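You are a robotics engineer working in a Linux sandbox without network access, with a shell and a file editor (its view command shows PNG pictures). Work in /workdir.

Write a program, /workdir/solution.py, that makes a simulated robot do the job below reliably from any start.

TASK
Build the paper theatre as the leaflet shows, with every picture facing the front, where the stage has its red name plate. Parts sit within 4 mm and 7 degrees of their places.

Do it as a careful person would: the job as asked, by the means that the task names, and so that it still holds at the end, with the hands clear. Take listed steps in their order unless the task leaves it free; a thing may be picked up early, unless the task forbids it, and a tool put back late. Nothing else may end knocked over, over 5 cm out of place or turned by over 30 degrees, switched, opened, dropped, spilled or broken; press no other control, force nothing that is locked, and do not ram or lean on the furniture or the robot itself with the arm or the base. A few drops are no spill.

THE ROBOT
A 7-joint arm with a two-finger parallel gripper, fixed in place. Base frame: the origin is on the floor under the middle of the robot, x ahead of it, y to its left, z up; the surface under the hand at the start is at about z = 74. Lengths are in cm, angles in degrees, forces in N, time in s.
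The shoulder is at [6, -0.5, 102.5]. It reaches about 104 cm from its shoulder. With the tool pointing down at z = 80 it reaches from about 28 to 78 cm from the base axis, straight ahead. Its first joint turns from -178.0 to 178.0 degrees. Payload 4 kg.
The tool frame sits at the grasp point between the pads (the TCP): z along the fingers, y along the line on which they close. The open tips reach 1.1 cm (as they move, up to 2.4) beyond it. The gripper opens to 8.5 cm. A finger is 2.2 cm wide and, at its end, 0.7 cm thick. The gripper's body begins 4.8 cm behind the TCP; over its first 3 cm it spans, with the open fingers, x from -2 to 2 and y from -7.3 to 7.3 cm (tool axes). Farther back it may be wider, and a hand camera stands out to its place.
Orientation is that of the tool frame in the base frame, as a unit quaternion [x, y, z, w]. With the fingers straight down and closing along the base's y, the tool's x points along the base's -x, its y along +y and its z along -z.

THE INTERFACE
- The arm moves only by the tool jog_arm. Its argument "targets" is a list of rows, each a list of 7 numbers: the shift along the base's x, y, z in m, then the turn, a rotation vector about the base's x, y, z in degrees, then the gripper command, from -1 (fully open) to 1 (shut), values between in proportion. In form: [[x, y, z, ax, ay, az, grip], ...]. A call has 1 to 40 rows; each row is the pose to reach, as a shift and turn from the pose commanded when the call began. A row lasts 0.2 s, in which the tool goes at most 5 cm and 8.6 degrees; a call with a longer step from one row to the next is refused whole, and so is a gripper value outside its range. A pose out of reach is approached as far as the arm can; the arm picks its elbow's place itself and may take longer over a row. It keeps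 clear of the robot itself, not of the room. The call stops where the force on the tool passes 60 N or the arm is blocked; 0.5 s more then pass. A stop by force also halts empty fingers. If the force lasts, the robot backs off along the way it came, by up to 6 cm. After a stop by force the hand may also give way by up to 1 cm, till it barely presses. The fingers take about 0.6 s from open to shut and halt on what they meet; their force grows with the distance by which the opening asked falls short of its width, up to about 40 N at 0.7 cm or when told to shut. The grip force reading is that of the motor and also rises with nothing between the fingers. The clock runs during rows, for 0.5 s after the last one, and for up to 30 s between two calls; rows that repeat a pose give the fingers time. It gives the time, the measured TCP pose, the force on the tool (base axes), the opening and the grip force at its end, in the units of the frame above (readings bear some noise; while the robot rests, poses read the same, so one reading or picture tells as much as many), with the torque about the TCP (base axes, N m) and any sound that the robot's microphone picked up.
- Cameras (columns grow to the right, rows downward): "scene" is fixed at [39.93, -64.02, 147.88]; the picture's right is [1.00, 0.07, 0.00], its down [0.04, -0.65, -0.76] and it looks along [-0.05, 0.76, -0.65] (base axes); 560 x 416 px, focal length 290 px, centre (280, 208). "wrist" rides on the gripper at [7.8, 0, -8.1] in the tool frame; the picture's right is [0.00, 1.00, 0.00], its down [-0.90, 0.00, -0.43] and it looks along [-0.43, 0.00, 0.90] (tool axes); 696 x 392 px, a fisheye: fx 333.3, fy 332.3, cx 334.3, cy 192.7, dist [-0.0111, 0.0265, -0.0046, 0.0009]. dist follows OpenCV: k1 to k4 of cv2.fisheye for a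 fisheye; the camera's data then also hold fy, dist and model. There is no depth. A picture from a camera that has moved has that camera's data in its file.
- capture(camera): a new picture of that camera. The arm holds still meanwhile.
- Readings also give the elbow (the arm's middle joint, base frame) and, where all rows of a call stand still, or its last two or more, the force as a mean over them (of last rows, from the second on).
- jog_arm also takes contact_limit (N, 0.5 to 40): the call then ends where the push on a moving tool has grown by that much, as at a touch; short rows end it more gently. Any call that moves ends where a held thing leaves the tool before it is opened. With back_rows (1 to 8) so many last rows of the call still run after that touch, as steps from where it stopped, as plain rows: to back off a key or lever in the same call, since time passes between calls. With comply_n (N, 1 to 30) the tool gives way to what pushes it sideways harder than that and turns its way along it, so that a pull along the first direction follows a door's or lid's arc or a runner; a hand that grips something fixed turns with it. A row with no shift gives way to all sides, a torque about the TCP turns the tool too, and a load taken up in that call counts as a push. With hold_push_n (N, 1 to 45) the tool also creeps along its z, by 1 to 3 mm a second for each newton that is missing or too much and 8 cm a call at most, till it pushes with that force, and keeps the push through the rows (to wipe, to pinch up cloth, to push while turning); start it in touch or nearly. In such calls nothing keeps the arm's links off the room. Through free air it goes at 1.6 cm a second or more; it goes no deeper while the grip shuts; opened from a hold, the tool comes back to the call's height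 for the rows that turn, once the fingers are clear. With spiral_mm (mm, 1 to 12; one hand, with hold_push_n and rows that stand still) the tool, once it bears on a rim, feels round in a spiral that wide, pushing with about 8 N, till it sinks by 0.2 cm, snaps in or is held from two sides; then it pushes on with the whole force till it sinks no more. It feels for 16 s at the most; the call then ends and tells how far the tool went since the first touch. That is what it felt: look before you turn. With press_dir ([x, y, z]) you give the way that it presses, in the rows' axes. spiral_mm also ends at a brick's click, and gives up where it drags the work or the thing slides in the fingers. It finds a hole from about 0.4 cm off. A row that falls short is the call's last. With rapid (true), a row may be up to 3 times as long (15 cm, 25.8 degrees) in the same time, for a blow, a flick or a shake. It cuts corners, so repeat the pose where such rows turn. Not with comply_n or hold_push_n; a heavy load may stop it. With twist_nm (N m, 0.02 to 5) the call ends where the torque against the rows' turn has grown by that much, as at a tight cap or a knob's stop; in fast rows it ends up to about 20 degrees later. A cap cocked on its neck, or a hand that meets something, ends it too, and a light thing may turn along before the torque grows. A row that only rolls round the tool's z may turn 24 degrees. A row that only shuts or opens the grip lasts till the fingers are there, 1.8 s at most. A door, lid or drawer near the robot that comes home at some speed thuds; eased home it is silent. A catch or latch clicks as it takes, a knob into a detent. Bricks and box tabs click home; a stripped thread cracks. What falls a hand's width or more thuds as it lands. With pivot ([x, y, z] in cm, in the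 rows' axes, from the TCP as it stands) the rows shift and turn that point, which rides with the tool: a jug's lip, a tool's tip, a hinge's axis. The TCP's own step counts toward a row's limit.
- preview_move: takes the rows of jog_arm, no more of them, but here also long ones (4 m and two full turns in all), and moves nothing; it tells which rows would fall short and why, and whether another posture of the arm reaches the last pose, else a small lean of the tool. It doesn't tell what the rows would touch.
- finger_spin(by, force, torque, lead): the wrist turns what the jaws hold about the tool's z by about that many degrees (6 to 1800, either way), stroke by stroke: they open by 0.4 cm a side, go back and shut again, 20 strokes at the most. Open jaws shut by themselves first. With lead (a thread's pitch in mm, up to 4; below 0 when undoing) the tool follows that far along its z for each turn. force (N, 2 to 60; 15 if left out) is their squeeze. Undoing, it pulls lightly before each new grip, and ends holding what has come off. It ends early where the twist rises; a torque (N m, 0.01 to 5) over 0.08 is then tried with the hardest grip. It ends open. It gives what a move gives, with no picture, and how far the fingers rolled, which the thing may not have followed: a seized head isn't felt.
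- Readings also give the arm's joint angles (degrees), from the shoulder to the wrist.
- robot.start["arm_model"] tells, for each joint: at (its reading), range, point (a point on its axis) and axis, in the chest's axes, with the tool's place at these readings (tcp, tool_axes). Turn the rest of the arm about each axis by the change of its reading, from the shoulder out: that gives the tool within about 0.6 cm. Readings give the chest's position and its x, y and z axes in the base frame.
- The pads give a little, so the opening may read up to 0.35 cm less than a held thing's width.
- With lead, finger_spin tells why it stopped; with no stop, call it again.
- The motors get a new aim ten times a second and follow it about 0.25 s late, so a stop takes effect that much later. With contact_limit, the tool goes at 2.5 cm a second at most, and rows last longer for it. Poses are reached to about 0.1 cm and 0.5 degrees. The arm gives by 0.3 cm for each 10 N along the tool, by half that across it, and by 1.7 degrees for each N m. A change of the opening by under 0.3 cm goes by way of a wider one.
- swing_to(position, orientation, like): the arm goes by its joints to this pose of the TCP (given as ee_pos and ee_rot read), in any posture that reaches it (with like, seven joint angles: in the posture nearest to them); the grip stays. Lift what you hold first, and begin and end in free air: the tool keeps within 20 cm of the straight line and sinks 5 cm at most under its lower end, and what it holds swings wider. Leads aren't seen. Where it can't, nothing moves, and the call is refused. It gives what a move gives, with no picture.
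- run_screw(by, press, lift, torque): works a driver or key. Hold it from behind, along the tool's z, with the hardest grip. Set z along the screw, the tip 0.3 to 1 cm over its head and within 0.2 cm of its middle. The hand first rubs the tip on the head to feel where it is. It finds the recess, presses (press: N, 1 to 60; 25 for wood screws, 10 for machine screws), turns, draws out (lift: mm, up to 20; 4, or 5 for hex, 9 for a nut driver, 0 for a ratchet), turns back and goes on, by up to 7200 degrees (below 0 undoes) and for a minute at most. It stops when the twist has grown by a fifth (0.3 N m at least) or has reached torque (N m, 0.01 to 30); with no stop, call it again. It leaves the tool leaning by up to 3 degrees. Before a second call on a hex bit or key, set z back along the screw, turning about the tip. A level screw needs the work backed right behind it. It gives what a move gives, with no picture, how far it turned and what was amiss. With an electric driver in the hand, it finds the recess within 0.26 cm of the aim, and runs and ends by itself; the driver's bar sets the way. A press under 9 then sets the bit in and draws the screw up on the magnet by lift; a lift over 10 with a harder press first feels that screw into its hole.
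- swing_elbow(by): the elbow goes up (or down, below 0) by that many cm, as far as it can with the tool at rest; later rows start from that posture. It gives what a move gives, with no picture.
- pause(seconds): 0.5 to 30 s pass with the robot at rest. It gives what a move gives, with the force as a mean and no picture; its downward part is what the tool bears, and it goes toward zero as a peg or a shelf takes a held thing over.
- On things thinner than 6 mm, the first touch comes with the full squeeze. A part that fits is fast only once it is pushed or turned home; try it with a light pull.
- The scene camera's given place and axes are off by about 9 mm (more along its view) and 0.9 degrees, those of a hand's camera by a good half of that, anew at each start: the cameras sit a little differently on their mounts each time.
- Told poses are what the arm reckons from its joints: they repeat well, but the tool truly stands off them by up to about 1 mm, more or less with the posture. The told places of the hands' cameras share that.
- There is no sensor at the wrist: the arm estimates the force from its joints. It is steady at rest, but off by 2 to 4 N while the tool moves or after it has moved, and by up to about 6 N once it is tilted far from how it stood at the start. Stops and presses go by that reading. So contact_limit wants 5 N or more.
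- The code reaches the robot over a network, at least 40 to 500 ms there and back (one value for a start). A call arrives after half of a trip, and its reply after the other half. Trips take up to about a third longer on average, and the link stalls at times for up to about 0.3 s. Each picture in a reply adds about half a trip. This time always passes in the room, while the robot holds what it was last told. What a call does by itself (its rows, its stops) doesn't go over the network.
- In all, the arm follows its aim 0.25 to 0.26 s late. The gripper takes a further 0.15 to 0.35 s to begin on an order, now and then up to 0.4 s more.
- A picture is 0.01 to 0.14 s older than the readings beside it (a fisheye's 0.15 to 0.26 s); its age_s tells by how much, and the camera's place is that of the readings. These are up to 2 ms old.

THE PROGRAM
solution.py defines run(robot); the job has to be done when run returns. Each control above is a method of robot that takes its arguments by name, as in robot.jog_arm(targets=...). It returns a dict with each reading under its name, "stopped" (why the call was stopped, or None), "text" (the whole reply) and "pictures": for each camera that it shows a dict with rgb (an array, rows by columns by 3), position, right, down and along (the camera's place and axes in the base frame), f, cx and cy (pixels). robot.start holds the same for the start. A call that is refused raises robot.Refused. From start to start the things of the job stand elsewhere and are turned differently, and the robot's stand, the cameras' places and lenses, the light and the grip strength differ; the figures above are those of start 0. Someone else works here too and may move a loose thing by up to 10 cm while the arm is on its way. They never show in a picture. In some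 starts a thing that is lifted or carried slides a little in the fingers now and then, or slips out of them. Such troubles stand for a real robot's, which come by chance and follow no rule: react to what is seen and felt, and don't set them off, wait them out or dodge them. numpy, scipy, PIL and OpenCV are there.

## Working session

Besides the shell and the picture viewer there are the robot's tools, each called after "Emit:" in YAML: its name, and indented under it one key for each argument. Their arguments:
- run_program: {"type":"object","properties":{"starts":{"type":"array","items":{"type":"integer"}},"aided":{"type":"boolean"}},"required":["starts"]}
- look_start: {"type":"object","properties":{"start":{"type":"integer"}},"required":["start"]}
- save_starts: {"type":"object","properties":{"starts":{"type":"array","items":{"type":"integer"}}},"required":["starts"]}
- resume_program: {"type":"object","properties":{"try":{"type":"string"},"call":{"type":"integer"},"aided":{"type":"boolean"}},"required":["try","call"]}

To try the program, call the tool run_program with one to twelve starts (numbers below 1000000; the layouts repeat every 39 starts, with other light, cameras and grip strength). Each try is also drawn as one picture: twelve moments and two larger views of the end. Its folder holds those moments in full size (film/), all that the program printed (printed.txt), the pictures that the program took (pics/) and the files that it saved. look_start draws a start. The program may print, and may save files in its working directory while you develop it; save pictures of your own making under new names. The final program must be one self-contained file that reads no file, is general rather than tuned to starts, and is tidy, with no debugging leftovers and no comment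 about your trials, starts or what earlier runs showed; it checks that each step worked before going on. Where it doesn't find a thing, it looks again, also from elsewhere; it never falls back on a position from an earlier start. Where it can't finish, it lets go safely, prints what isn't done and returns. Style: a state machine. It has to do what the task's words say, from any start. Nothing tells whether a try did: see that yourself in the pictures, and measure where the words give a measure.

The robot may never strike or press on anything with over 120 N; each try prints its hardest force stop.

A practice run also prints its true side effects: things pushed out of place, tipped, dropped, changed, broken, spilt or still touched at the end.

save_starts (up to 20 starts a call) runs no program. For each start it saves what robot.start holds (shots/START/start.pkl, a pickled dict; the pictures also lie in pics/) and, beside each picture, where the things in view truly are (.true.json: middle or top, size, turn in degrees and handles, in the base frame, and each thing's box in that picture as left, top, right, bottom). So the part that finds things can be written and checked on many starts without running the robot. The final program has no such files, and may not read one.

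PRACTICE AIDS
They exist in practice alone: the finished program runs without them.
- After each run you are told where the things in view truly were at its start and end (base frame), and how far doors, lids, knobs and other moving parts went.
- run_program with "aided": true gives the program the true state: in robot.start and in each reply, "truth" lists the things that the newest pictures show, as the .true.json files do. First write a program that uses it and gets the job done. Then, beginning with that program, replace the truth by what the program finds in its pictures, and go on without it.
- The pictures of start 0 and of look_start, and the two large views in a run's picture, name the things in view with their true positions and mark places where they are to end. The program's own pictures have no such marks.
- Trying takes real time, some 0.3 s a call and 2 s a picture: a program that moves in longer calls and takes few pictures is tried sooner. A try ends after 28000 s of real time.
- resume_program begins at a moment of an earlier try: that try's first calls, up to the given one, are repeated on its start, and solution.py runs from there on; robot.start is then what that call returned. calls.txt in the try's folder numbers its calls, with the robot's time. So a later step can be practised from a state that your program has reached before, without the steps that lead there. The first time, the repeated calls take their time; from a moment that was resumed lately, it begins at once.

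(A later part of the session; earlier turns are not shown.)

```bash
cd /workdir && cat src/c_vision.py src/e_find.py
```

```text
# ------------------------------------------------------------------ seeing


def told_mount():
    """The wrist camera's nominal pose in the tool frame."""
    T = pose((7.78, 0, -8.1))
    T[:3, :3] = np.array([(0, 1, 0), (-0.90269, 0, -0.4303), (-0.4303, 0, 0.90269)]).T
    return T


def told_tool_axes(picture):
    """The tool's axes as the camera's data give them, which is finer than the readings do."""
    axes = np.array([picture["right"], picture["down"], picture["along"]], float).T
    return Rotation.from_matrix(axes @ told_mount()[:3, :3].T).as_matrix()


class View:
    """A picture of the wrist camera.  `mount` is shared by all views and gets calibrated."""

    def __init__(self, picture, tool, opening, mount):
        self.lens, self.tool, self.opening, self.mount = picture, tool, opening, mount
        rgb = picture["rgb"].astype(np.float32)
        self.rgb = rgb * (200 / max(np.percentile(rgb.max(2), 85), 30))
        pixels = self.rgb[::4, ::4].reshape(-1, 3)
        palest = pixels.min(1)
        self.white = pixels[palest >= np.percentile(palest, 92)].mean(0)
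        self.hand = [(block, tool @ block.place) for block in
                     (box(*ranges) for ranges in [PALM, *finger_blocks(opening)])]

    @property
    def camera(self):
        return self.tool @ self.mount

    def project(self, points, camera=None):
        p = at(inv(self.camera if camera is None else camera), points)
        radius = np.hypot(p[..., 0], p[..., 1]) + 1e-9
        angle = np.minimum(np.arctan2(radius, p[..., 2]), 1.5)
        bent = angle * np.polyval([*np.asarray(self.lens["dist"])[::-1], 1], angle ** 2) / radius
        return np.stack([self.lens["f"] * bent * p[..., 0] + self.lens["cx"],
                         self.lens["fy"] * bent * p[..., 1] + self.lens["cy"]], -1)

    def rays(self, uv):
        """The directions, in the base frame, in which these pixels look."""
        spot = (uv - (self.lens["cx"], self.lens["cy"])) / (self.lens["f"], self.lens["fy"])
        angles = np.linspace(0, 1.5, 300)
        bent = angles * np.polyval([*np.asarray(self.lens["dist"])[::-1], 1], angles ** 2)
        angle = np.interp(np.linalg.norm(spot, axis=-1, keepdims=True), bent, angles)
        return np.concatenate([unit(spot) * np.sin(angle), np.cos(angle)], -1) @ self.camera[:3, :3].T

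    def shows(self, points, solids=(), margin=0.08):
        """Which of these points are in the picture and hidden by neither the hand nor the solids.
        With None for the solids, the hand hides nothing either."""
        uv = self.project(points)
        rows, columns = self.rgb.shape[:2]
        seen = (uv > 4).all(1) & (uv < (columns - 5, rows - 5)).all(1)
        seen &= np.hypot(uv[:, 0] - self.lens["cx"], uv[:, 1] - self.lens["cy"]) < 1.04 * self.lens["f"]
        eye = self.camera[:3, 3]
        for group, gap in ((self.hand, 0.25), (solids, margin)) if solids is not None else ():
            for solid, T in group:
                if seen.any():
                    back = inv(T)
                    seen[seen] = ~solid.blocks(at(back, eye), at(back, points[seen]), gap)
        return seen

    def colours(self, points):
        return bilinear(self.rgb, self.project(points))


class Trace:
    """The model edges that one view shows, and how strong an edge the picture has beside each."""

    STEP = 0.5

    def __init__(self, view, edges, T, solids, reach):
        placed = shifted(T, edges)
        sight = unit(view.camera[:3, 3] - placed[:, 0])
        worse, better = np.sort((sight[:, None] * placed[:, 2:4]).sum(2)).T
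        keep = ((worse > 0.12) | (worse * better < 0)) & (np.abs((sight * placed[:, 1]).sum(1)) < 0.96)
        keep[keep] = view.shows(placed[keep, 0] + 0.12 * unit(placed[keep, 2] + placed[keep, 3]), solids)
        self.view, self.edges, placed = view, edges[keep], placed[keep]
        self.uv = view.project(placed[:, 0])
        along = unit(view.project(placed[:, 0] + 0.01 * placed[:, 1]) - self.uv)
        self.normal = along[:, ::-1] * (-1, 1)
        pad = 8
        offsets = np.arange(-round(reach / self.STEP) - pad, round(reach / self.STEP) + pad + 1) * self.STEP
        spots = self.uv[:, None] + offsets[:, None] * self.normal[:, None]
        profile = sum(bilinear(view.rgb, spots + k * along[:, None]) for k in (-1.5, -0.5, 0.5, 1.5)) / 4
        steps = np.linalg.norm(gaussian_filter1d(profile, 1.4, axis=1, order=1), axis=2)
        grooves = 3 * np.maximum(gaussian_filter1d(profile.mean(2), 3.0, axis=1, order=2), 0)
        self.strength = np.where(self.edges[:, 4, :1] > 0, grooves, steps)[:, pad:-pad]
        self.offsets = offsets[pad:-pad]

    def peaks(self):
        """For each sample: how far off the picture's edge lies (pixels), and how clear it is (0 to 1)."""
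        s = self.strength
        crest = (s[:, 1:-1] >= s[:, :-2]) & (s[:, 1:-1] > s[:, 2:])
        nearness = np.exp(-0.5 * (self.offsets[1:-1] / self.offsets[-1]) ** 2 * 2)
        best = (np.sqrt(s[:, 1:-1]) * crest * nearness).argmax(1)
        row = np.arange(len(s))
        a, b, c = s[row, best], s[row, best + 1], s[row, best + 2]
        offset = self.offsets[best + 1] + np.clip(0.5 * (a - c) / np.minimum(a - 2 * b + c, -1e-6), -1, 1) * self.STEP
        return offset, crest[row, best] * b ** 2 / (b ** 2 + 3.0 ** 2)

    def slide(self, T, camera=None):
        """How far each sample moves across its edge if the thing stood at T (pixels)."""
        return ((self.view.project(at(T, self.edges[:, 0]), camera) - self.uv) * self.normal).sum(1)


def nudged(T, change):
    return T @ pose(change[:3], change[3:])


def robust_step(jacobian, offset, clarity, spread, drift, scale):
    """The change that best explains the offsets.  `spread` is what is expected of each
    unknown beforehand (0 keeps it fixed) and `drift` how far it has gone already."""
    free = spread > 0
    J, prior = jacobian[:, free], 1 / spread[free] ** 2
    change = np.zeros(J.shape[1])
    for width in scale * np.array([2, 1.5, 1, 1, 1]):
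        weight = clarity / (1 + ((offset - J @ change) / width) ** 2) ** 2
        information = J.T @ (J * weight[:, None]) + np.diag(prior)
        change = np.linalg.solve(information, J.T @ (weight * offset) - prior * drift[free])
    full = np.zeros(len(spread))
    full[free] = change
    return full


class Fit:
    """A pose found in pictures.  `match` is the share of the `count` edge samples in view that agree
    with it, and `support` that share among those which tell its place along x, y and z."""

    def __init__(self, T, match=0.0, count=0, support=(0, 0, 0)):
        self.pose, self.match, self.count, self.support = T, match, count, support


FLAT = (1.0, 1.0, 0, 0, 0, 3.0)


def level_spread(T, rise=0.0, tilt=0.0):
    """Like FLAT, for a thing that lies on any of its faces and may be a little raised or tilted."""
    up = np.abs(T[2, :3]) > 0.75
    return np.concatenate([np.where(up, rise, 1.0), np.where(up, 3.0, tilt)])


def seek(edges, T, views, solids, shift, turn):
    """The pose, within this shift and turn on the table, at which most edges meet the picture's."""
    about = lambda x, y, yaw: pose(T[:3, 3] + (x, y, 0)) @ pose(turn=(0, 0, yaw)) @ pose(-T[:3, 3]) @ T
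    pixel = min(np.linalg.norm(view.camera[:3, 3] - T[:3, 3]) for view in views) / views[0].lens["f"]
    size = np.linalg.norm(edges[:, 0], axis=1).max()
    cell = max(1.5 * pixel, shift / 10)
    grid = np.stack(np.meshgrid(*(np.linspace(-span, span, 2 * int(np.ceil(span / step)) + 1) for span, step in
                                  ((shift, cell), (shift, cell), (turn, np.degrees(1.4 * cell / size))))), -1)
    grid = grid.reshape(-1, 3).astype(np.float32)
    total = np.zeros(len(grid), np.float32)
    for view in views:
        trace = Trace(view, edges[::1 + len(edges) // 900], T, solids, 1.3 * (shift + size * np.radians(turn)) / pixel)
        if not len(trace.uv):
            continue
        score = trace.strength / (trace.strength + 5.0)
        score = maximum_filter1d(score - uniform_filter1d(score, 21, axis=1), int(2 * cell / pixel) | 1, axis=1)
        slopes = np.array([trace.slide(about(*step)) / 0.05 for step in 0.05 * np.eye(3)], np.float32)
        index = np.clip(grid @ slopes / Trace.STEP + score.shape[1] / 2, 0, score.shape[1] - 1).astype(np.int32)
        total += score[np.arange(len(score)), index].sum(1)
    return about(*grid[total.argmax()])


def fit(edges, T, views, solids, spread=FLAT, reaches=(5, 3, 2)):
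    """Brings the model's edges onto the pictures', starting from the pose T.
    `solids` is a function that gives what may hide them while the thing stands at a pose."""
    spread, drift = np.array(spread, float), np.zeros(6)
    for reach in reaches:
        traces = [Trace(view, edges, T, solids(T), reach) for view in views]
        traces = [trace for trace in traces if len(trace.uv)]
        if sum(len(trace.uv) for trace in traces) < 8:
            return Fit(T)
        offset, clarity = np.concatenate([trace.peaks() for trace in traces], 1)
        jacobian = np.array([np.concatenate([trace.slide(nudged(T, step)) for trace in traces]) / 0.02
                             for step in 0.02 * np.eye(6)]).T
        change = robust_step(jacobian, offset, clarity, spread, drift, reach / 2.2)
        T, drift = nudged(T, change), drift + change
    agree = clarity * (np.abs(offset - jacobian @ change) < 1.0)
    leverage = jacobian[:, :3] ** 2
    return Fit(T, agree.mean(), len(agree), agree @ leverage / (leverage.sum(0) + 1e-9))


FINGER_GAP = line((1.1, 0, -0.6), (1.1, 0, 2.0), 0.05, (1, 0, 0), (1, 0, 0), groove=True)


def calibrate(mount, edges, T, views, solids):
    """Adjusts the camera's mount, in place, till all views agree on the thing's pose and on where
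    the shut fingers meet.  Each view may be a little off its told pose.  Gives the thing's pose."""
    alone = [max((fit(edges, seek(edges, pose((0, 0, z)) @ T, [view], [], 2.0, 3.0), [view], solids,
                      (1, 1, 1, 0.5, 0.5, 2), (7, 5, 3, 2)) for z in (-1.4, 0, 1.4)), key=lambda own: own.match)
             for view in views]
    traces = [Trace(view, edges, own.pose, solids(own.pose), 2) for view, own in zip(views, alone) if own.match > 0.45]
    if len(traces) < 5:
        return Fit(T)
    views = [trace.view for trace in traces]
    spread = np.array([*FLAT, 1.0, 1.0, 1.0, 0.6, 0.6, 0.6] + [0.06] * 6 * len(views))
    drift, steps = np.zeros(len(spread)), 0.02 * np.eye(6)
    for scale in (20, 8, 3, 1.5, 1, 0.9, 0.9):
        offset, clarity, jacobian = [], [], []
        for i, view in enumerate(views):
            own = Trace(view, edges, T, solids(T), 2.5) if scale <= 1 else traces[i]
            gap = [Trace(view, FINGER_GAP, view.tool, None, 4)] if scale <= 1 and view.opening < 0.1 else []
            for trace, place in zip([own] + gap, (T, view.tool)):
                now, (found, clear) = trace.slide(place), trace.peaks()
                rows = np.zeros((len(now), len(spread)))
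                rows[:, 6:12] = np.array([trace.slide(place, nudged(view.camera, step)) - now for step in steps]).T / 0.02
                if trace is own:
                    rows[:, :6] = np.array([trace.slide(nudged(T, step)) - now for step in steps]).T / 0.02
                    rows[:, 12 + 6 * i:18 + 6 * i] = rows[:, 6:12]
                offset, clarity, jacobian = offset + [found - now], clarity + [clear], jacobian + [rows]
        offset, clarity, jacobian = map(np.concatenate, (offset, clarity, jacobian))
        change = robust_step(jacobian, offset, clarity, spread, drift, scale)
        T, drift = nudged(T, change[:6]), drift + change
        mount[:] = nudged(mount, change[6:12])
        for view, slip in zip(views, change[12:].reshape(-1, 6)):
            view.tool = nudged(view.camera, slip) @ inv(mount)
    agree = clarity * (np.abs(offset - jacobian @ change) < 1.0)
    return Fit(T, agree.mean(), len(agree))


def woodiness(colours):
    """High on the yellow wood of stage and boards, low on the table.  Colours are relative to white."""
    yellow = np.log(colours[..., :2].mean(-1) / colours[..., 2])
    return np.clip((yellow - 0.06) / 0.3, 0, 1) * np.clip(colours[..., 0] / 0.25 - 0.6, 0, 1)


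def beam_look(colours):
    """High on things that are darker than what lies on both sides of them, the more so if narrow and reddish."""
    red, green, blue = np.moveaxis(np.log(colours), -1, 0)
    strokes = [cv2.line(np.zeros((49, 49), np.uint8), 24 - end, 24 + end, 1)
               for end in np.round([24 * heading(angle) for angle in range(0, 180, 12)]).astype(int)]
    near = cv2.morphologyEx(green, cv2.MORPH_CLOSE, cv2.getStructuringElement(cv2.MORPH_ELLIPSE, (13, 13)))
    far = np.max([cv2.morphologyEx(green, cv2.MORPH_CLOSE, stroke) for stroke in strokes], axis=0)
    dark = np.clip((near - green) / 0.6, 0, 1) + np.clip((far - green) / 0.6, 0, 1) * np.clip((far + 0.6) / 0.3, 0, 1)
    return dark / 2 * np.clip(0.35 + (red - green - 0.4 * (green - blue)) / 0.15, 0.2, 1)


class Plan:
    """A feature of the views' colours, laid flat on a level plane, for coarse searches."""

    SCALE = 2.5
    LOW, HIGH = np.array([-15.0, -75.0]), np.array([110.0, 95.0])

    def __init__(self, views, z, feature, solids=()):
        x, y = np.meshgrid(*(np.arange(low, high, 1 / self.SCALE) for low, high in zip(self.LOW, self.HIGH)))
        points = np.stack([x, y, np.full(x.shape, z)], -1)
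        total, weights = np.zeros(x.shape, np.float32), np.zeros(x.shape, np.float32)
        for view in views:
            colours = bilinear(cv2.GaussianBlur(view.rgb, (0, 0), 0.8), view.project(points)) / view.white + 0.02
            coarse = points[::2, ::2]
            seen = view.shows(coarse.reshape(-1, 3), solids).reshape(coarse.shape[:2])
            weight = seen * unit(view.camera[:3, 3] - coarse)[..., 2] ** 6
            weight = cv2.resize(weight.astype(np.float32), x.shape[::-1], interpolation=cv2.INTER_NEAREST)
            total += weight * feature(colours)
            weights += weight
        self.seen = (weights > 0.02).astype(np.float32)
        self.value = self.seen * total / (weights + 1e-9)

    def rectangles(self, size, band, count):
        """Places (score, x, y, yaw) where the feature steps down across all of a rectangle's outline."""
        reach = int((np.hypot(*size) / 2 + band) * self.SCALE) + 1
        x, y = np.meshgrid(*[np.arange(-reach, reach + 1) / self.SCALE] * 2)

        def mean(image, kernel):
            return cv2.filter2D(image, -1, kernel / kernel.sum(), borderType=cv2.BORDER_CONSTANT)

        best, best_yaw = np.zeros_like(self.value), np.zeros_like(self.value)
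        for yaw in np.arange(0, 180, 4.0):
            c, s = np.cos(np.radians(yaw)), np.sin(np.radians(yaw))
            gap = np.maximum(np.abs(c * x + s * y) - size[0] / 2, np.abs(c * y - s * x) - size[1] / 2)
            inner, outer = (np.clip((band / 2 - np.abs(gap + side * band / 2)) * self.SCALE + 0.5, 0, 1)
                            .astype(np.float32) for side in (1, -1))
            share = [np.maximum(mean(self.seen, kernel), 1e-3) for kernel in (inner, outer)]
            score = mean(self.value, inner) / share[0] - mean(self.value, outer) / share[1]
            score *= np.clip(share[0] * 2 - 0.8, 0, 1) * np.clip(share[1] * 3 - 0.6, 0, 1)
            best_yaw[score > best] = yaw
            best = np.maximum(best, score)
        found = []
        while len(found) < count and best.max() > 0.05:
            row, column = np.unravel_index(best.argmax(), best.shape)
            found.append((best[row, column], *(self.LOW + np.array([column, row]) / self.SCALE), best_yaw[row, column]))
            centre, radius = (int(column), int(row)), int(min(4.0, size[1] + 0.3) * self.SCALE)
            stretch = radius if size[1] > 4 else int(size[0] / 3 * self.SCALE)
            cv2.ellipse(best, centre, (stretch, radius), float(best_yaw[row, column]), 0, 360, 0, -1)
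        return found


# ------------------------------------------------------------------ finding things


def nearest(views, place, count):
    """The views that look most steeply and closely at a place."""
    place = np.array(place, float)[None]
    seeing = [view for view in views if view.shows(place)[0]]
    return sorted(seeing, key=lambda view: np.linalg.norm((view.camera[:3, 3] - place[0]) * (1, 1, 0.5)))[:count]


def refit(world, thing, views, shift=0.0, focus=(0, 0, 0)):
    """Where the stage or a board stands, if that is within about `shift` of where it is thought to be.
    The pose is level, and truest at the point `focus` of the thing."""
    edges, solids, T = world.edges(thing), world.hiders(thing), raised(thing.pose, TABLE_Z - thing.pose[2, 3])
    if shift:
        T = seek(edges, T, views, solids(T), shift, 4 * shift)
    found = fit(edges, T, views, solids, (1, 1, 0.1, 0.1, 0.1, 3), (6, 4, 3, 2))
    level = flat(0, 0, 0, yaw_of(found.pose))
    found.pose = pose(at(found.pose, focus) - at(level, focus)) @ level
    return found


def convincing(found, least=0.5):
    return found.count > 30 and found.match > least and min(found.support[:2]) > 0.7 * least


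def refit_beam(world, beam, views):
    """Where a loose beam lies, if that is near where it is thought to be.  Its slot can pass for its end,
    so places farther along it are tried as well."""
    solids, T = world.hiders(beam), beam.pose
    askew = np.abs(T[2, :3]).max() < np.cos(np.radians(1.0))
    guesses = [(T, 0.5)] + [(T @ pose((x, 0, 0)), 1.2) for x in ((0,) if posture(T) == "on end" else (0, -2.4, 2.4))]
    fits = [fit(beam.edges, start, views, solids, level_spread(T, 0.1 + 0.2 * askew, 2.0 * askew), (6, 4, 3, 2))
            for start in (T, *(seek(beam.edges, guess, views, solids(guess), shift, 7.0) for guess, shift in guesses))]
    merits = []
    for found in fits:
        brown = brownness(world, beam, found.pose, views)
        merits.append(found.match + 0.3 * min(found.support[:2]) + brown)
        found.match *= np.clip(brown / 0.6, 0.5, 1)
    return fits[np.argmax(merits)]


def first_good(fits, good):
    """The first of these fits that is good, or else the best; a later one has to be clearly better."""
    best = Fit(None)
    for found in fits:
        if found.match > best.match + 0.04:
            best = found
        if best.match > good:
            break
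    return best


def refit_seated(world, thing, views):
    """Where a part sits on the stage, given the play that it has there."""
    T, edges = thing.pose, thing.edges
    if thing in world.beams:
        edges = np.concatenate([edges, thing.slot])
        starts, spread = [T @ pose((x, 0, 0)) for x in (0, -0.4, 0.4, -0.8, 0.8)], (0.5, 0.2, 0.1, 0.2, 0.2, 0.5)
    elif thing is world.crest:
        starts, spread = [T @ pose((0, y, 0)) for y in (0, -0.4, 0.4)], (0.2, 0.3, 0.05, 0.5, 0.1, 0.5)
    else:
        starts, spread = [T @ pose(turn=(lean, 0, 0)) for lean in (0, -2, 2)], (0.1, 0.02, 0.05, 2.0, 0.1, 0.1)
    return first_good((fit(edges, start, views, world.hiders(thing), spread, (4, 3, 2)) for start in starts), 0.8)


def follow_beams(world, view):
    """Corrects where the seated beams are.  They sway together on the cards, so a hidden one follows the other."""
    seated = [beam for beam in world.beams if beam.carrier is world.stage]
    fits = {beam: refit_seated(world, beam, [view]) for beam in seated}
    seen = {beam: found.pose for beam, found in fits.items() if convincing(found, 0.6)}
    if seen:
        sway = np.mean([(inv(beam.pose) @ T)[0, 3] for beam, T in seen.items()])
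        for beam in seated:
            beam.put(seen.get(beam, beam.pose @ pose((sway, 0, 0))), world.stage)


def refit_held(world, thing, view):
    """Where a held beam, or a card held by its rims, is: it may have shifted and turned between the pads.
    A beam's distance is seen too poorly for small changes to be believed."""
    beam, pads = thing in world.beams, pose((0, 0, tip_reach(view.opening)))
    if beam:
        edges, across = np.concatenate([thing.edges, thing.slot]), np.abs(thing.local[1, :3]) > 0.7
        spread, reaches = np.concatenate([np.where(across, 0.03, 0.6), np.where(across, 4.0, 0.1)]), (6, 4, 3, 2)
    else:
        edges, spread, reaches = thing.outline, (0.4, 0.15, 0.4, 4.0, 4.0, 4.0), (12, 8, 5, 3, 2)
    starts = [view.tool @ pads @ pose(turn=(0, swing, 0)) @ inv(pads) @ thing.local @ pose(turn=(0, turn, 0))
              for swing in (0, -12, 12) for turn in ((0,) if beam else (0, -6, 6))]
    best = first_good((fit(edges, start, [view], world.hiders(thing), spread, reaches) for start in starts), 0.45 if beam else 0.75)
    best.match = min(best.match, best.support[0] + 0.2)
    if beam and best.match and displacement(thing, best.pose, starts[0]) < 0.45:
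        best.pose = starts[0]
    return best


def find_slab(world, thing, views, calibrated=True):
    """Searches the views for the stage or a board."""
    size = thing.solids[0].high - thing.solids[0].low
    edges, solids = world.edges(thing), world.hiders(thing)
    others = [other for other in (world.stage, *world.boards.values()) if other is not thing and other.pose is not None]
    best = Fit(None)
    for _, x, y, yaw in Plan(views, TABLE_Z + size[2], woodiness).rectangles(size[:2], 1.6, 7):
        chosen = nearest(views, (x, y, TABLE_Z), 3 if calibrated else 1)
        if not chosen or any(np.hypot(*(other.pose[:2, 3] - (x, y))) < 14 for other in others):
            continue
        for turn in range(0, 360, 90):
            T = flat(x, y, TABLE_Z, yaw + turn)
            T = seek(edges, T, chosen, solids(T), 2.4, 6.0)
            found = fit(edges, T, chosen, solids, level_spread(T, 0 if calibrated else 1.0), (4, 3, 2))
            if found.count > 100 and found.match > best.match:
                best = found
                best.pose[2, 3] = TABLE_Z
    return best


def cut_contrast(beam, T, views, solids):
    """How much darker than the wood beside them the places of a beam's notches and slot look."""
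    values = []
    for view in views:
        cuts = shifted(T, beam.grooves)
        facing = (unit(view.camera[:3, 3] - cuts[:, 0]) * cuts[:, 2]).sum(1) > 0.35
        points = cuts[facing, 0] + 0.1 * cuts[facing, 2]
        points = cuts[facing, 0][view.shows(points, solids)]
        if len(points):
            row = np.log(view.colours(points[:, None] + np.arange(-0.7, 0.71, 0.1)[:, None] * T[:3, 0]) + 6)
            beside = np.median(row[:, [0, 1, -2, -1]], axis=1, keepdims=True)
            values.append(np.abs(row[:, 5:10] - beside).mean(2).max(1) - 0.25)
    return np.concatenate(values).sum() / (sum(map(len, values)) + 8) if values else 0.0


def brownness(world, beam, T, views):
    """The share of a beam's length that looks like its dark, reddish wood."""
    points, others = at(T, [(x, 0, 0) for x in np.arange(-6.5, 6.6, 0.5)]), world.solids(but=[beam])
    colours = [view.colours(points[seen]) / view.white for view in views if (seen := view.shows(points, others)).any()]
    if not colours:
        return 0.0
    red, green, blue = np.log(np.concatenate(colours) + 0.02).T
    return float(np.mean((green < -0.45) & (red - green > 0.08) & (red - green > 0.55 * (green - blue))))


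def turned_right(world, beam, found, views):
    """Turns a beam's pose the way that its cuts show.  The match drops if it does not look like a beam."""
    solids = world.hiders(beam)
    ways = [found.pose @ pose(turn=turn) for turn in ((0, 0, 0), (180, 0, 0), (0, 180, 0), (0, 0, 180))]
    contrasts = [cut_contrast(beam, T, views, solids(T)) for T in ways]
    found.pose = ways[int(np.argmax(contrasts))]
    signs = (np.diff(np.sort(contrasts))[-1] / 0.06, found.support[0] / 0.45,
             brownness(world, beam, found.pose, views) / 0.6)
    found.match *= np.prod(np.clip(signs, 0.5, 1))
    return found


def fit_beam(world, beam, x, y, yaw, views, shift):
    """The pose of a beam near this place, upright or on its side, on the table, a board or its rim."""
    solids, best, merit = world.hiders(beam), Fit(None), 0
    ends = at(flat(x, y, 0, yaw), [(reach, 0, 0) for reach in np.linspace(-7, 7, 8)])
    on_board = np.any([(np.abs(at(inv(board.pose), ends)[:, :2]) < np.array(BOARD_SIZE[:2]) / 2 + 0.3).all(1)
                       for board in world.boards.values()], axis=0)
    shares = (0, 0.5, 1) if on_board.any() and not on_board.all() else (float(on_board[0]),)
    for (roll, height), share in product(((0, BEAM_SIZE[2]), (90, BEAM_SIZE[1])), shares):
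        tilted = share == 0.5
        T = flat(x, y, TABLE_Z + share * BOARD_SIZE[2] + height / 2, yaw) @ pose(turn=(roll, 0, 0))
        T = seek(beam.edges, T, views, solids(T), shift, 6 * shift)
        found = fit(beam.edges, T, views, solids, level_spread(T, 0.3 * tilted, 4.0 * tilted), (5, 4, 3, 2))
        if found.count > 30 and found.match - 0.06 * tilted > merit:
            best, merit = found, found.match - 0.06 * tilted
    return turned_right(world, beam, best, views) if merit else best


def overlap(world, beam, T):
    """The share of a beam's length that would be in the way of other things at this pose."""
    axis = at(T, [(x, 0, 0) for x in np.linspace(-7, 7, 29)])
    return np.mean(np.min([solid.distance(at(inv(P), axis)) for solid, P in world.solids(but=[beam])], axis=0) < 0.25)


def find_beam(world, beam, views):
    """Searches the views for a beam that is not the other one."""
    plan = Plan(views, TABLE_Z + 1.8, beam_look, world.solids(but=[beam, *world.boards.values()]))
    best = Fit(None)
    for _, x, y, yaw in plan.rectangles((BEAM_SIZE[0], 1.7), 1.0, 12):
        chosen = nearest(views, (x, y, TABLE_Z + 1), 4)
        if chosen and overlap(world, beam, flat(x, y, TABLE_Z + 1.7, yaw)) < 0.4:
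            found = fit_beam(world, beam, x, y, yaw, chosen, 1.5)
            if found.match > best.match and overlap(world, beam, found.pose) < 0.15:
                best = found
    return best


def find_leaflet(world, views):
    """Searches behind the stage for the leaflet's rows of pictures."""
    sheet = world.leaflet.solids[0].place
    spots = at(sheet, [[(x + side * (half + 0.9), 0, z) for side in (-1, 1)] + [(x + side * half / 2, 0, z) for side in (-1, 1)]
                       for x, z, half in LEAFLET_PICTURES]).astype(np.float32)
    greys = [np.log(cv2.GaussianBlur(view.rgb.mean(2), (0, 0), 3) + 10) for view in views]
    heading = np.degrees(np.arctan2(*(world.stage.pose[1::-1, 3] - SHOULDER[1::-1])))
    best, score = flat(*world.stage.pose[:3, 3], heading - 90) @ pose((0, 26, 0)), 0
    for across, along, turn, step in ((27, 18, 48, 1.5), (2, 2, 4, 0.4)):
        shifts = np.stack(np.meshgrid(np.arange(-across, across + 0.1, step), np.arange(-along, along + 0.1, step), [0]), -1)
        shifts = at(best, shifts.reshape(-1, 3)).astype(np.float32)
        yaws, score = yaw_of(best) + np.arange(-turn, turn + 0.1, 2.5 * step), 0
        for yaw in yaws:
            points = shifts[:, None, None] + at(flat(0, 0, 0, yaw), spots)
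            contrast = np.zeros(points.shape[:2])
            for view, grey in zip(views, greys):
                values = bilinear(grey, view.project(points))
                seen = view.shows(points[:, :, 2:].mean(2).reshape(-1, 3), None).reshape(contrast.shape)
                contrast += seen * np.clip(values[..., :2].min(2) - values[..., 2:].max(2), -0.05, 0.2)
            totals = contrast.sum(1)
            if totals.max() > score:
                best, score = flat(*shifts[totals.argmax()], yaw), totals.max()
    return Fit(best, score / (0.2 * len(LEAFLET_PICTURES)))
```

```bash
cd /workdir && cat t35.py t32.py; export OMP_NUM_THREADS=1 OPENBLAS_NUM_THREADS=1; timeout 300 python t35.py '029_*'
```

```text
# at each beam/crest insert: true offsets of the card tops and the beam, in the true stage frame
from t20 import *
for d in sorted(glob.glob('/workdir/runs/'+sys.argv[1])):
    run=os.path.basename(d); L,C=runlog(run); print(run); known={}
    for k,e in enumerate(L[:-2]):
        if e['call']!='capture': continue
        W=None
        if L[k+1]['tag']=='insert' and ('beam' in e['thing'] or 'crest' in e['thing']):
            W=cap_world(e); T=e['truth']; st=[t for t in T if t['name']=='theatre stage'][0]
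            g={t['name']:np.array(t['centre']) for t in T}
            S=flat(*st['centre'][:2],74,st['yaw'])
            if 'footlight strip' in g: dd=g['footlight strip']-st['centre']; S=flat(*st['centre'][:2],74,np.degrees(np.arctan2(dd[1],dd[0]))+90)
            th=W.by[e['thing']]; t,c=true_of(e,th); b=at(inv(S),t['centre']); bb=at(inv(W.stage.pose),c); side=np.sign(b[0]); row=''
            if 'beam' in th.name:
              for nm in ('arch',('left' if side<0 else 'right')+' column',('left' if side<0 else 'right')+' tree','backdrop'):
                cd=W.by[nm]; tt,cc=true_of(e,cd)
                if tt is None: row+=' --'; continue
                p=at(inv(S),tt['centre']); top=at(cd.local,(0,0,12.4))[1]-cd.seat[1,3]
                row+=' %.2f(%.2f)'%((p[1]-cd.seat[1,3])*2.1,top)
              b-=(side*8.2,1.3,BEAM_Z); bb-=(side*8.2,1.3,BEAM_Z)
            else:
              row=' beams '+str([(at(inv(S),x['centre'])-(0,1.3,BEAM_Z)).round(2).tolist() for x in T if x['name']=='roof beam'])+' bel '+str([(x.local[:3,3]-(0,1.3,BEAM_Z)).round(2).tolist() for x in W.beams])
              b-=(0,-3,15.7); bb-=(0,-3,15.7)
            s=L[k+1]['state']
            print(' ',e['n'],th.name[:3],'true',b.round(2),'tilt',t['tilt'],'bel',bb.round(2),row,'dz %.2f'%(s['ee_pos'][2]-e['state']['ee_pos'][2]),'F',s['ft_force'][2],'MISS' if L[k+2]['tag']=='note_miss' else 'ok')
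# calls lo..hi of a run, with belief vs truth at looks; saves pictures of the looks to v/a.png
from t20 import *
run,lo,hi=sys.argv[1],int(sys.argv[2]),int(sys.argv[3]); L,C=runlog(run); ims=[]
for e in L:
    if not lo<=e['n']<=hi: continue
    s=e['state']
    if e['call']=='capture':
        W=cap_world(e); th=W.by.get(e['thing'] or e['lost'][0]); v=cap_view(e)
        t,c=true_of(e,th) if th.pose is not None else (None,None)
        print(e['n'],e['tag'],'look',t and ((np.array(t['centre'])-c).round(2).tolist(),'tilt',t['tilt'],round(np.degrees(np.arccos(th.pose[2,2]))),'yaw',t['yaw'],round(yaw_of(th.pose))))
        if e['tag']!='search' or len(sys.argv)>4:
            im=draw(v,[(th.outline,th.pose,W.hiders(th)(th.pose))] if th.pose is not None else [],1); ims.append(label(im[:,130:560],'%d %s'%(e['n'],e['tag'])))
    elif e['tag']!='search': print(e['n'],e['tag'],len(e['kw'].get('targets',[])),s['ee_pos'],'w',s['width'],'g',s['grip_force'],'F',s['ft_force'],(s['stopped'] or '')[:30])
if ims: save('v/a.png',mont(ims[:12],4 if len(ims)>3 else len(ims)))
029_start158
  295 fir true [0.11 0.1  1.4 ] tilt 0 bel [ 0.01 -0.01  1.38]  -0.04(-0.03) 0.24(0.08) 0.11(0.06) -0.16(-0.01) dz -1.36 F 2.6 ok
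  357 sec true [ 0.08 -0.11  0.9 ] tilt 5 bel [0.02 0.02 1.32]  -0.04(-0.03) -0.44(-0.05) -0.26(0.06) -0.16(-0.01) dz -1.17 F 7.1 ok
  380 cre true [ 0.17 -0.04  1.3 ] tilt 0 bel [-0.04  0.03  1.3 ]  beams [[-8.09, 0.1, 0.0], [8.27, -0.21, 0.0]] bel [[-8.17, -0.02, 0.04], [8.19, 0.03, -0.01]] dz -1.26 F 1.8 ok
029_start163
  353 fir true [0.03 0.03 1.4 ] tilt 0 bel [0.04 0.06 1.38]  0.00(0.00) 0.01(0.01) -0.02(0.00) 0.01(0.06) dz -1.35 F 2.3 ok
  376 sec true [-0.16 -0.02  1.4 ] tilt 0 bel [-0.06  0.02  1.45]  0.00(0.00) -0.43(-0.09) 0.04(0.03) 0.01(0.06) dz -1.45 F 3.1 ok
  400 cre true [-0.08  0.1   1.3 ] tilt 0 bel [0.07 0.08 1.2 ]  beams [[-8.27, -0.07, 0.0], [8.24, -0.03, 0.0]] bel [[-8.18, -0.01, 0.03], [8.25, 0.1, 0.02]] dz -1.24 F 2.1 ok
029_start164
  357 fir true [-0.1  0.1  1.4] tilt 0 bel [-0.03  0.04  1.38]  0.00(0.04) 0.21(0.01) 0.21(0.02) 0.00(0.03) dz -0.83 F 10.2 MISS
  364 fir true [-0.1  0.1  1.4] tilt 0 bel [0.   0.03 1.42]  0.00(0.04) 0.21(0.01) -0.21(0.02) 0.00(0.03) dz -0.63 F 1.5 MISS
  371 fir true [0.  0.4 1.5] tilt 2 bel [0.07 0.34 1.45]  0.21(0.04) 0.21(0.01) 0.00(0.02) 0.00(0.03) dz -0.55 F 1.7 MISS
  378 fir true [-0.1 -0.2  1.4] tilt 2 bel [-0.01 -0.35  1.34]  0.42(0.04) 0.00(0.01) -0.21(0.02) 0.00(0.03) dz -0.32 F -0.7 MISS
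  385 fir true [0.2 0.1 1.4] tilt 1 bel [ 0.23 -0.    1.33]  0.63(0.04) 0.21(0.01) -0.21(0.02) 0.00(0.03) dz -0.66 F 1.8 MISS
  392 fir true [-0.2 -0.   1.3] tilt 0 bel [-0.17 -0.01  1.34]  0.42(0.04) 0.21(0.01) -0.21(0.02) 0.00(0.03) dz -0.47 F 0.8 MISS
  399 fir true [-0.1  0.6  1.3] tilt 1 bel [-0.03  0.56  1.28]  0.42(0.04) 0.21(0.01) -0.21(0.02) 0.00(0.03) dz -0.29 F 1.5 MISS
  406 fir true [-0.1 -0.5  1.4] tilt 1 bel [-0.02 -0.54  1.35]  0.63(0.04) 0.42(0.01) -0.21(0.02) 0.00(0.03) dz -0.35 F 0.7 MISS
  447 fir true [-0.1  0.2  1.2] tilt 1 bel [-0.02  0.02  1.43]  0.63(0.04) 0.21(0.01) -0.21(0.02) 0.00(0.03) dz -0.75 F 0.9 MISS
  454 fir true [-0.1  0.1  1.1] tilt 2 bel [ 0.01 -0.    1.31]  0.63(0.04) 0.42(0.01) 0.00(0.02) 0.00(0.03) dz -0.95 F 6.0 ok
  477 sec true [-0.1 -0.1  1.5] tilt 0 bel [-0.03  0.04  1.48]  0.00(0.04) 0.00(-0.03) 0.00(0.02) 0.00(0.03) dz -1.56 F 1.7 ok
  500 cre true [0.1 0.1 1.3] tilt 0 bel [0.04 0.09 1.31]  beams [[-8.3, -0.0, 0.0], [8.1, 0.1, 0.0]] bel [[8.2, 0.06, -0.09], [-8.22, 0.05, 0.06]] dz -1.34 F 2.0 ok
029_start165
  295 fir true [-0.12 -0.    1.4 ] tilt 1 bel [-0.01 -0.    1.35]  -0.04(0.22) 0.02(0.23) -0.05(-0.09) -0.16(0.01) dz -1.37 F 3.7 ok
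  319 sec true [-0.15  0.14  1.3 ] tilt 0 bel [-0.07  0.05  1.37]  -0.02(0.22) -0.01(0.02) 0.13(-0.03) -0.16(0.01) dz -1.35 F 1.3 ok
  342 cre true [-0.15  0.    1.2 ] tilt 0 bel [-0.07  0.04  1.25]  beams [[8.14, 0.03, 0.0], [-8.32, -0.0, 0.0]] bel [[-8.27, -0.02, -0.03], [8.16, -0.01, 0.03]] dz -1.20 F 2.8 ok
029_start166
  360 fir true [ 0.02 -0.07  1.3 ] tilt 1 bel [-0.    0.02  1.35]  0.07(-0.04) -0.03(0.07) 0.06(0.03) -0.02(-0.04) dz -1.31 F 3.1 ok
  383 sec true [0.03 0.17 1.4 ] tilt 0 bel [-0.04  0.07  1.4 ]  0.07(-0.04) 0.26(-0.04) 0.18(0.06) -0.02(-0.04) dz -1.44 F 4.1 ok
  406 cre true [ 0.06 -0.04  1.2 ] tilt 0 bel [-0.03 -0.    1.26]  beams [[-8.18, -0.07, 0.0], [8.23, 0.17, 0.0]] bel [[-8.17, -0.0, 0.01], [8.25, 0.05, 0.02]] dz -1.21 F 3.0 ok
029_start167
  312 fir true [-0.09  0.08  1.3 ] tilt 0 bel [-0.05  0.03  1.38]  -0.04(0.06) 0.02(0.06) -0.05(-0.03) 0.04(0.03) dz -1.36 F 0.2 ok
  335 sec true [-0.04  0.02  1.5 ] tilt 1 bel [0.04 0.   1.4 ]  -0.04(0.06) 0.20(-0.04) -0.10(-0.04) 0.05(0.03) dz -1.47 F 0.5 ok
  358 cre true [ 0.05 -0.01  1.3 ] tilt 0 bel [0.01 0.03 1.26]  beams [[-8.24, 0.02, 0.0], [8.22, -0.01, 0.0]] bel [[8.26, -0.0, -0.09], [-8.23, 0.06, 0.02]] dz -1.30 F 0.0 ok
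```

```bash
cd /workdir && export OMP_NUM_THREADS=1 OPENBLAS_NUM_THREADS=1; timeout 300 python t32.py 029_start164 335 376; sed -n '355,366p' runs/029_start164/calls.txt | cut -c1-400
```

```text
335 align 6 [52.89, 25.77, 80.27] w 1.2 g 35.6 F [-0.6, 0.0, 0.3] 
336 align look ([0.44, 0.03, -0.21], 'tilt', 6, 0, 'yaw', 87.0, 177)
337 set_down 7 [52.98, 25.79, 79.0] w 1.2 g 36.0 F [-1.6, 0.1, 3.0] 
338 release 4 [52.98, 25.78, 78.9] w 2.44 g 0.1 F [-0.6, -0.3, 0.8] 
339 release 4 [52.98, 25.77, 81.51] w 2.44 g 0.2 F [-0.7, 1.0, 0.7] 
340 approach 29 [60.74, 25.27, 92.91] w 2.44 g 0.0 F [-2.3, 0.5, -0.4] 
341 approach 0 [60.7, 25.31, 92.87] w 2.44 g 0.0 F [-1.4, 0.6, 0.5] 
342 approach 1 [60.7, 25.31, 92.88] w 3.23 g 0.1 F [-0.9, 0.7, 0.5] 
343 approach look ([0.59, 0.08, -0.0], 'tilt', 0, 0, 'yaw', 87.0, 177)
344 approach 6 [61.27, 25.44, 80.4] w 3.23 g 0.0 F [-1.6, -0.1, 0.9] 
345 approach look ([0.06, -0.01, -0.0], 'tilt', 0, 0, 'yaw', 87.0, 177)
346 grip 8 [61.31, 25.37, 77.88] w 3.23 g 0.0 F [0.4, 0.7, 1.5] 
347 grip 1 [61.3, 25.37, 77.86] w 1.2 g 35.6 F [0.5, 0.3, 1.9] 
348 lift 6 [61.3, 25.35, 79.86] w 1.2 g 35.6 F [-0.4, 1.4, -0.6] 
349 lift look ([0.04, -0.03, -0.02], 'tilt', 0, 0, 'yaw', 87.0, 177)
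350 carry 30 [67.21, -4.68, 93.58] w 1.2 g 35.7 F [-1.7, -0.3, 0.1] 
351 carry look ([0.07, -0.06, -0.03], 'tilt', 0, 0, 'yaw', -89.0, 1)
352 carry 3 [67.21, -4.66, 93.68] w 1.2 g 35.9 F [-1.5, -0.2, -0.9] 
353 align look ([0.06, -0.05, 0.06], 'tilt', 0, 0, 'yaw', -89.0, 0)
354 align 6 [67.15, -4.67, 91.39] w 1.2 g 36.1 F [-1.8, 1.3, -0.6] 
355 align look ([0.02, -0.04, 0.05], 'tilt', 0, 0, 'yaw', -89.0, 0)
356 align 2 [67.21, -4.67, 91.06] w 1.2 g 36.0 F [-1.0, 1.0, 0.1] 
357 align look ([0.06, -0.04, -0.02], 'tilt', 0, 0, 'yaw', -89.0, 0)
358 insert 17 [67.36, -4.73, 90.23] w 1.2 g 36.2 F [-0.9, 0.3, 10.2] 
359 note_miss 6 [67.18, -4.73, 91.71] w 1.2 g 35.6 F [-0.2, 0.0, -0.2] 
360 align look ([0.09, -0.08, 0.13], 'tilt', 3, 0, 'yaw', -90.0, 0)
361 align 2 [67.29, -4.69, 91.29] w 1.2 g 36.0 F [-1.8, 0.0, 0.2] 
362 align look ([0.09, -0.05, -0.06], 'tilt', 0, 0, 'yaw', -89.0, 1)
363 align 2 [67.33, -4.71, 90.93] w 1.2 g 36.1 F [-1.1, 0.0, 0.9] 
364 align look ([0.05, -0.03, -0.0], 'tilt', 0, 0, 'yaw', -89.0, 1)
365 insert 17 [67.46, -4.74, 90.3] w 1.2 g 35.7 F [0.5, 0.8, 1.5] stopped in row 17: the force o
366 note_miss 6 [67.55, -4.75, 92.53] w 1.2 g 35.7 F [-0.9, 1.6, -0.5] 
367 align look ([-0.0, -0.09, 0.07], 'tilt', 3, 1, 'yaw', -90.0, 1)
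368 align 4 [67.6, -4.69, 91.3] w 1.2 g 35.8 F [-1.7, 0.3, 0.8] 
369 align look ([0.08, -0.05, 0.03], 'tilt', 2, 0, 'yaw', -90.0, 0)
370 align 2 [67.67, -4.8, 91.01] w 1.2 g 35.9 F [-1.3, -0.3, 0.8] 
371 align look ([0.01, -0.04, 0.01], 'tilt', 2, 0, 'yaw', -90.0, 0)
372 insert 17 [67.69, -4.76, 90.46] w 1.2 g 35.7 F [-0.9, 0.3, 1.7] stopped in row 16: the force o
373 note_miss 6 [67.58, -4.69, 92.6] w 1.2 g 35.6 F [-0.8, 0.2, -0.5] 
374 align look ([0.1, -0.04, 0.03], 'tilt', 2, 0, 'yaw', -89.0, 0)
375 align 4 [67.06, -4.67, 91.3] w 1.2 g 35.8 F [-1.3, -0.8, 0.7] 
376 align look ([0.02, -0.06, 0.03], 'tilt', 2, 0, 'yaw', -89.0, 0)
355 561.5 s capture
356 562.6 s jog_arm
357 562.6 s capture
358 566.7 s jog_arm
359 568.5 s jog_arm
360 568.6 s capture
361 569.6 s jog_arm
362 569.7 s capture
363 570.8 s jog_arm
364 570.8 s capture
365 574.8 s jog_arm
366 576.6 s jog_arm
```

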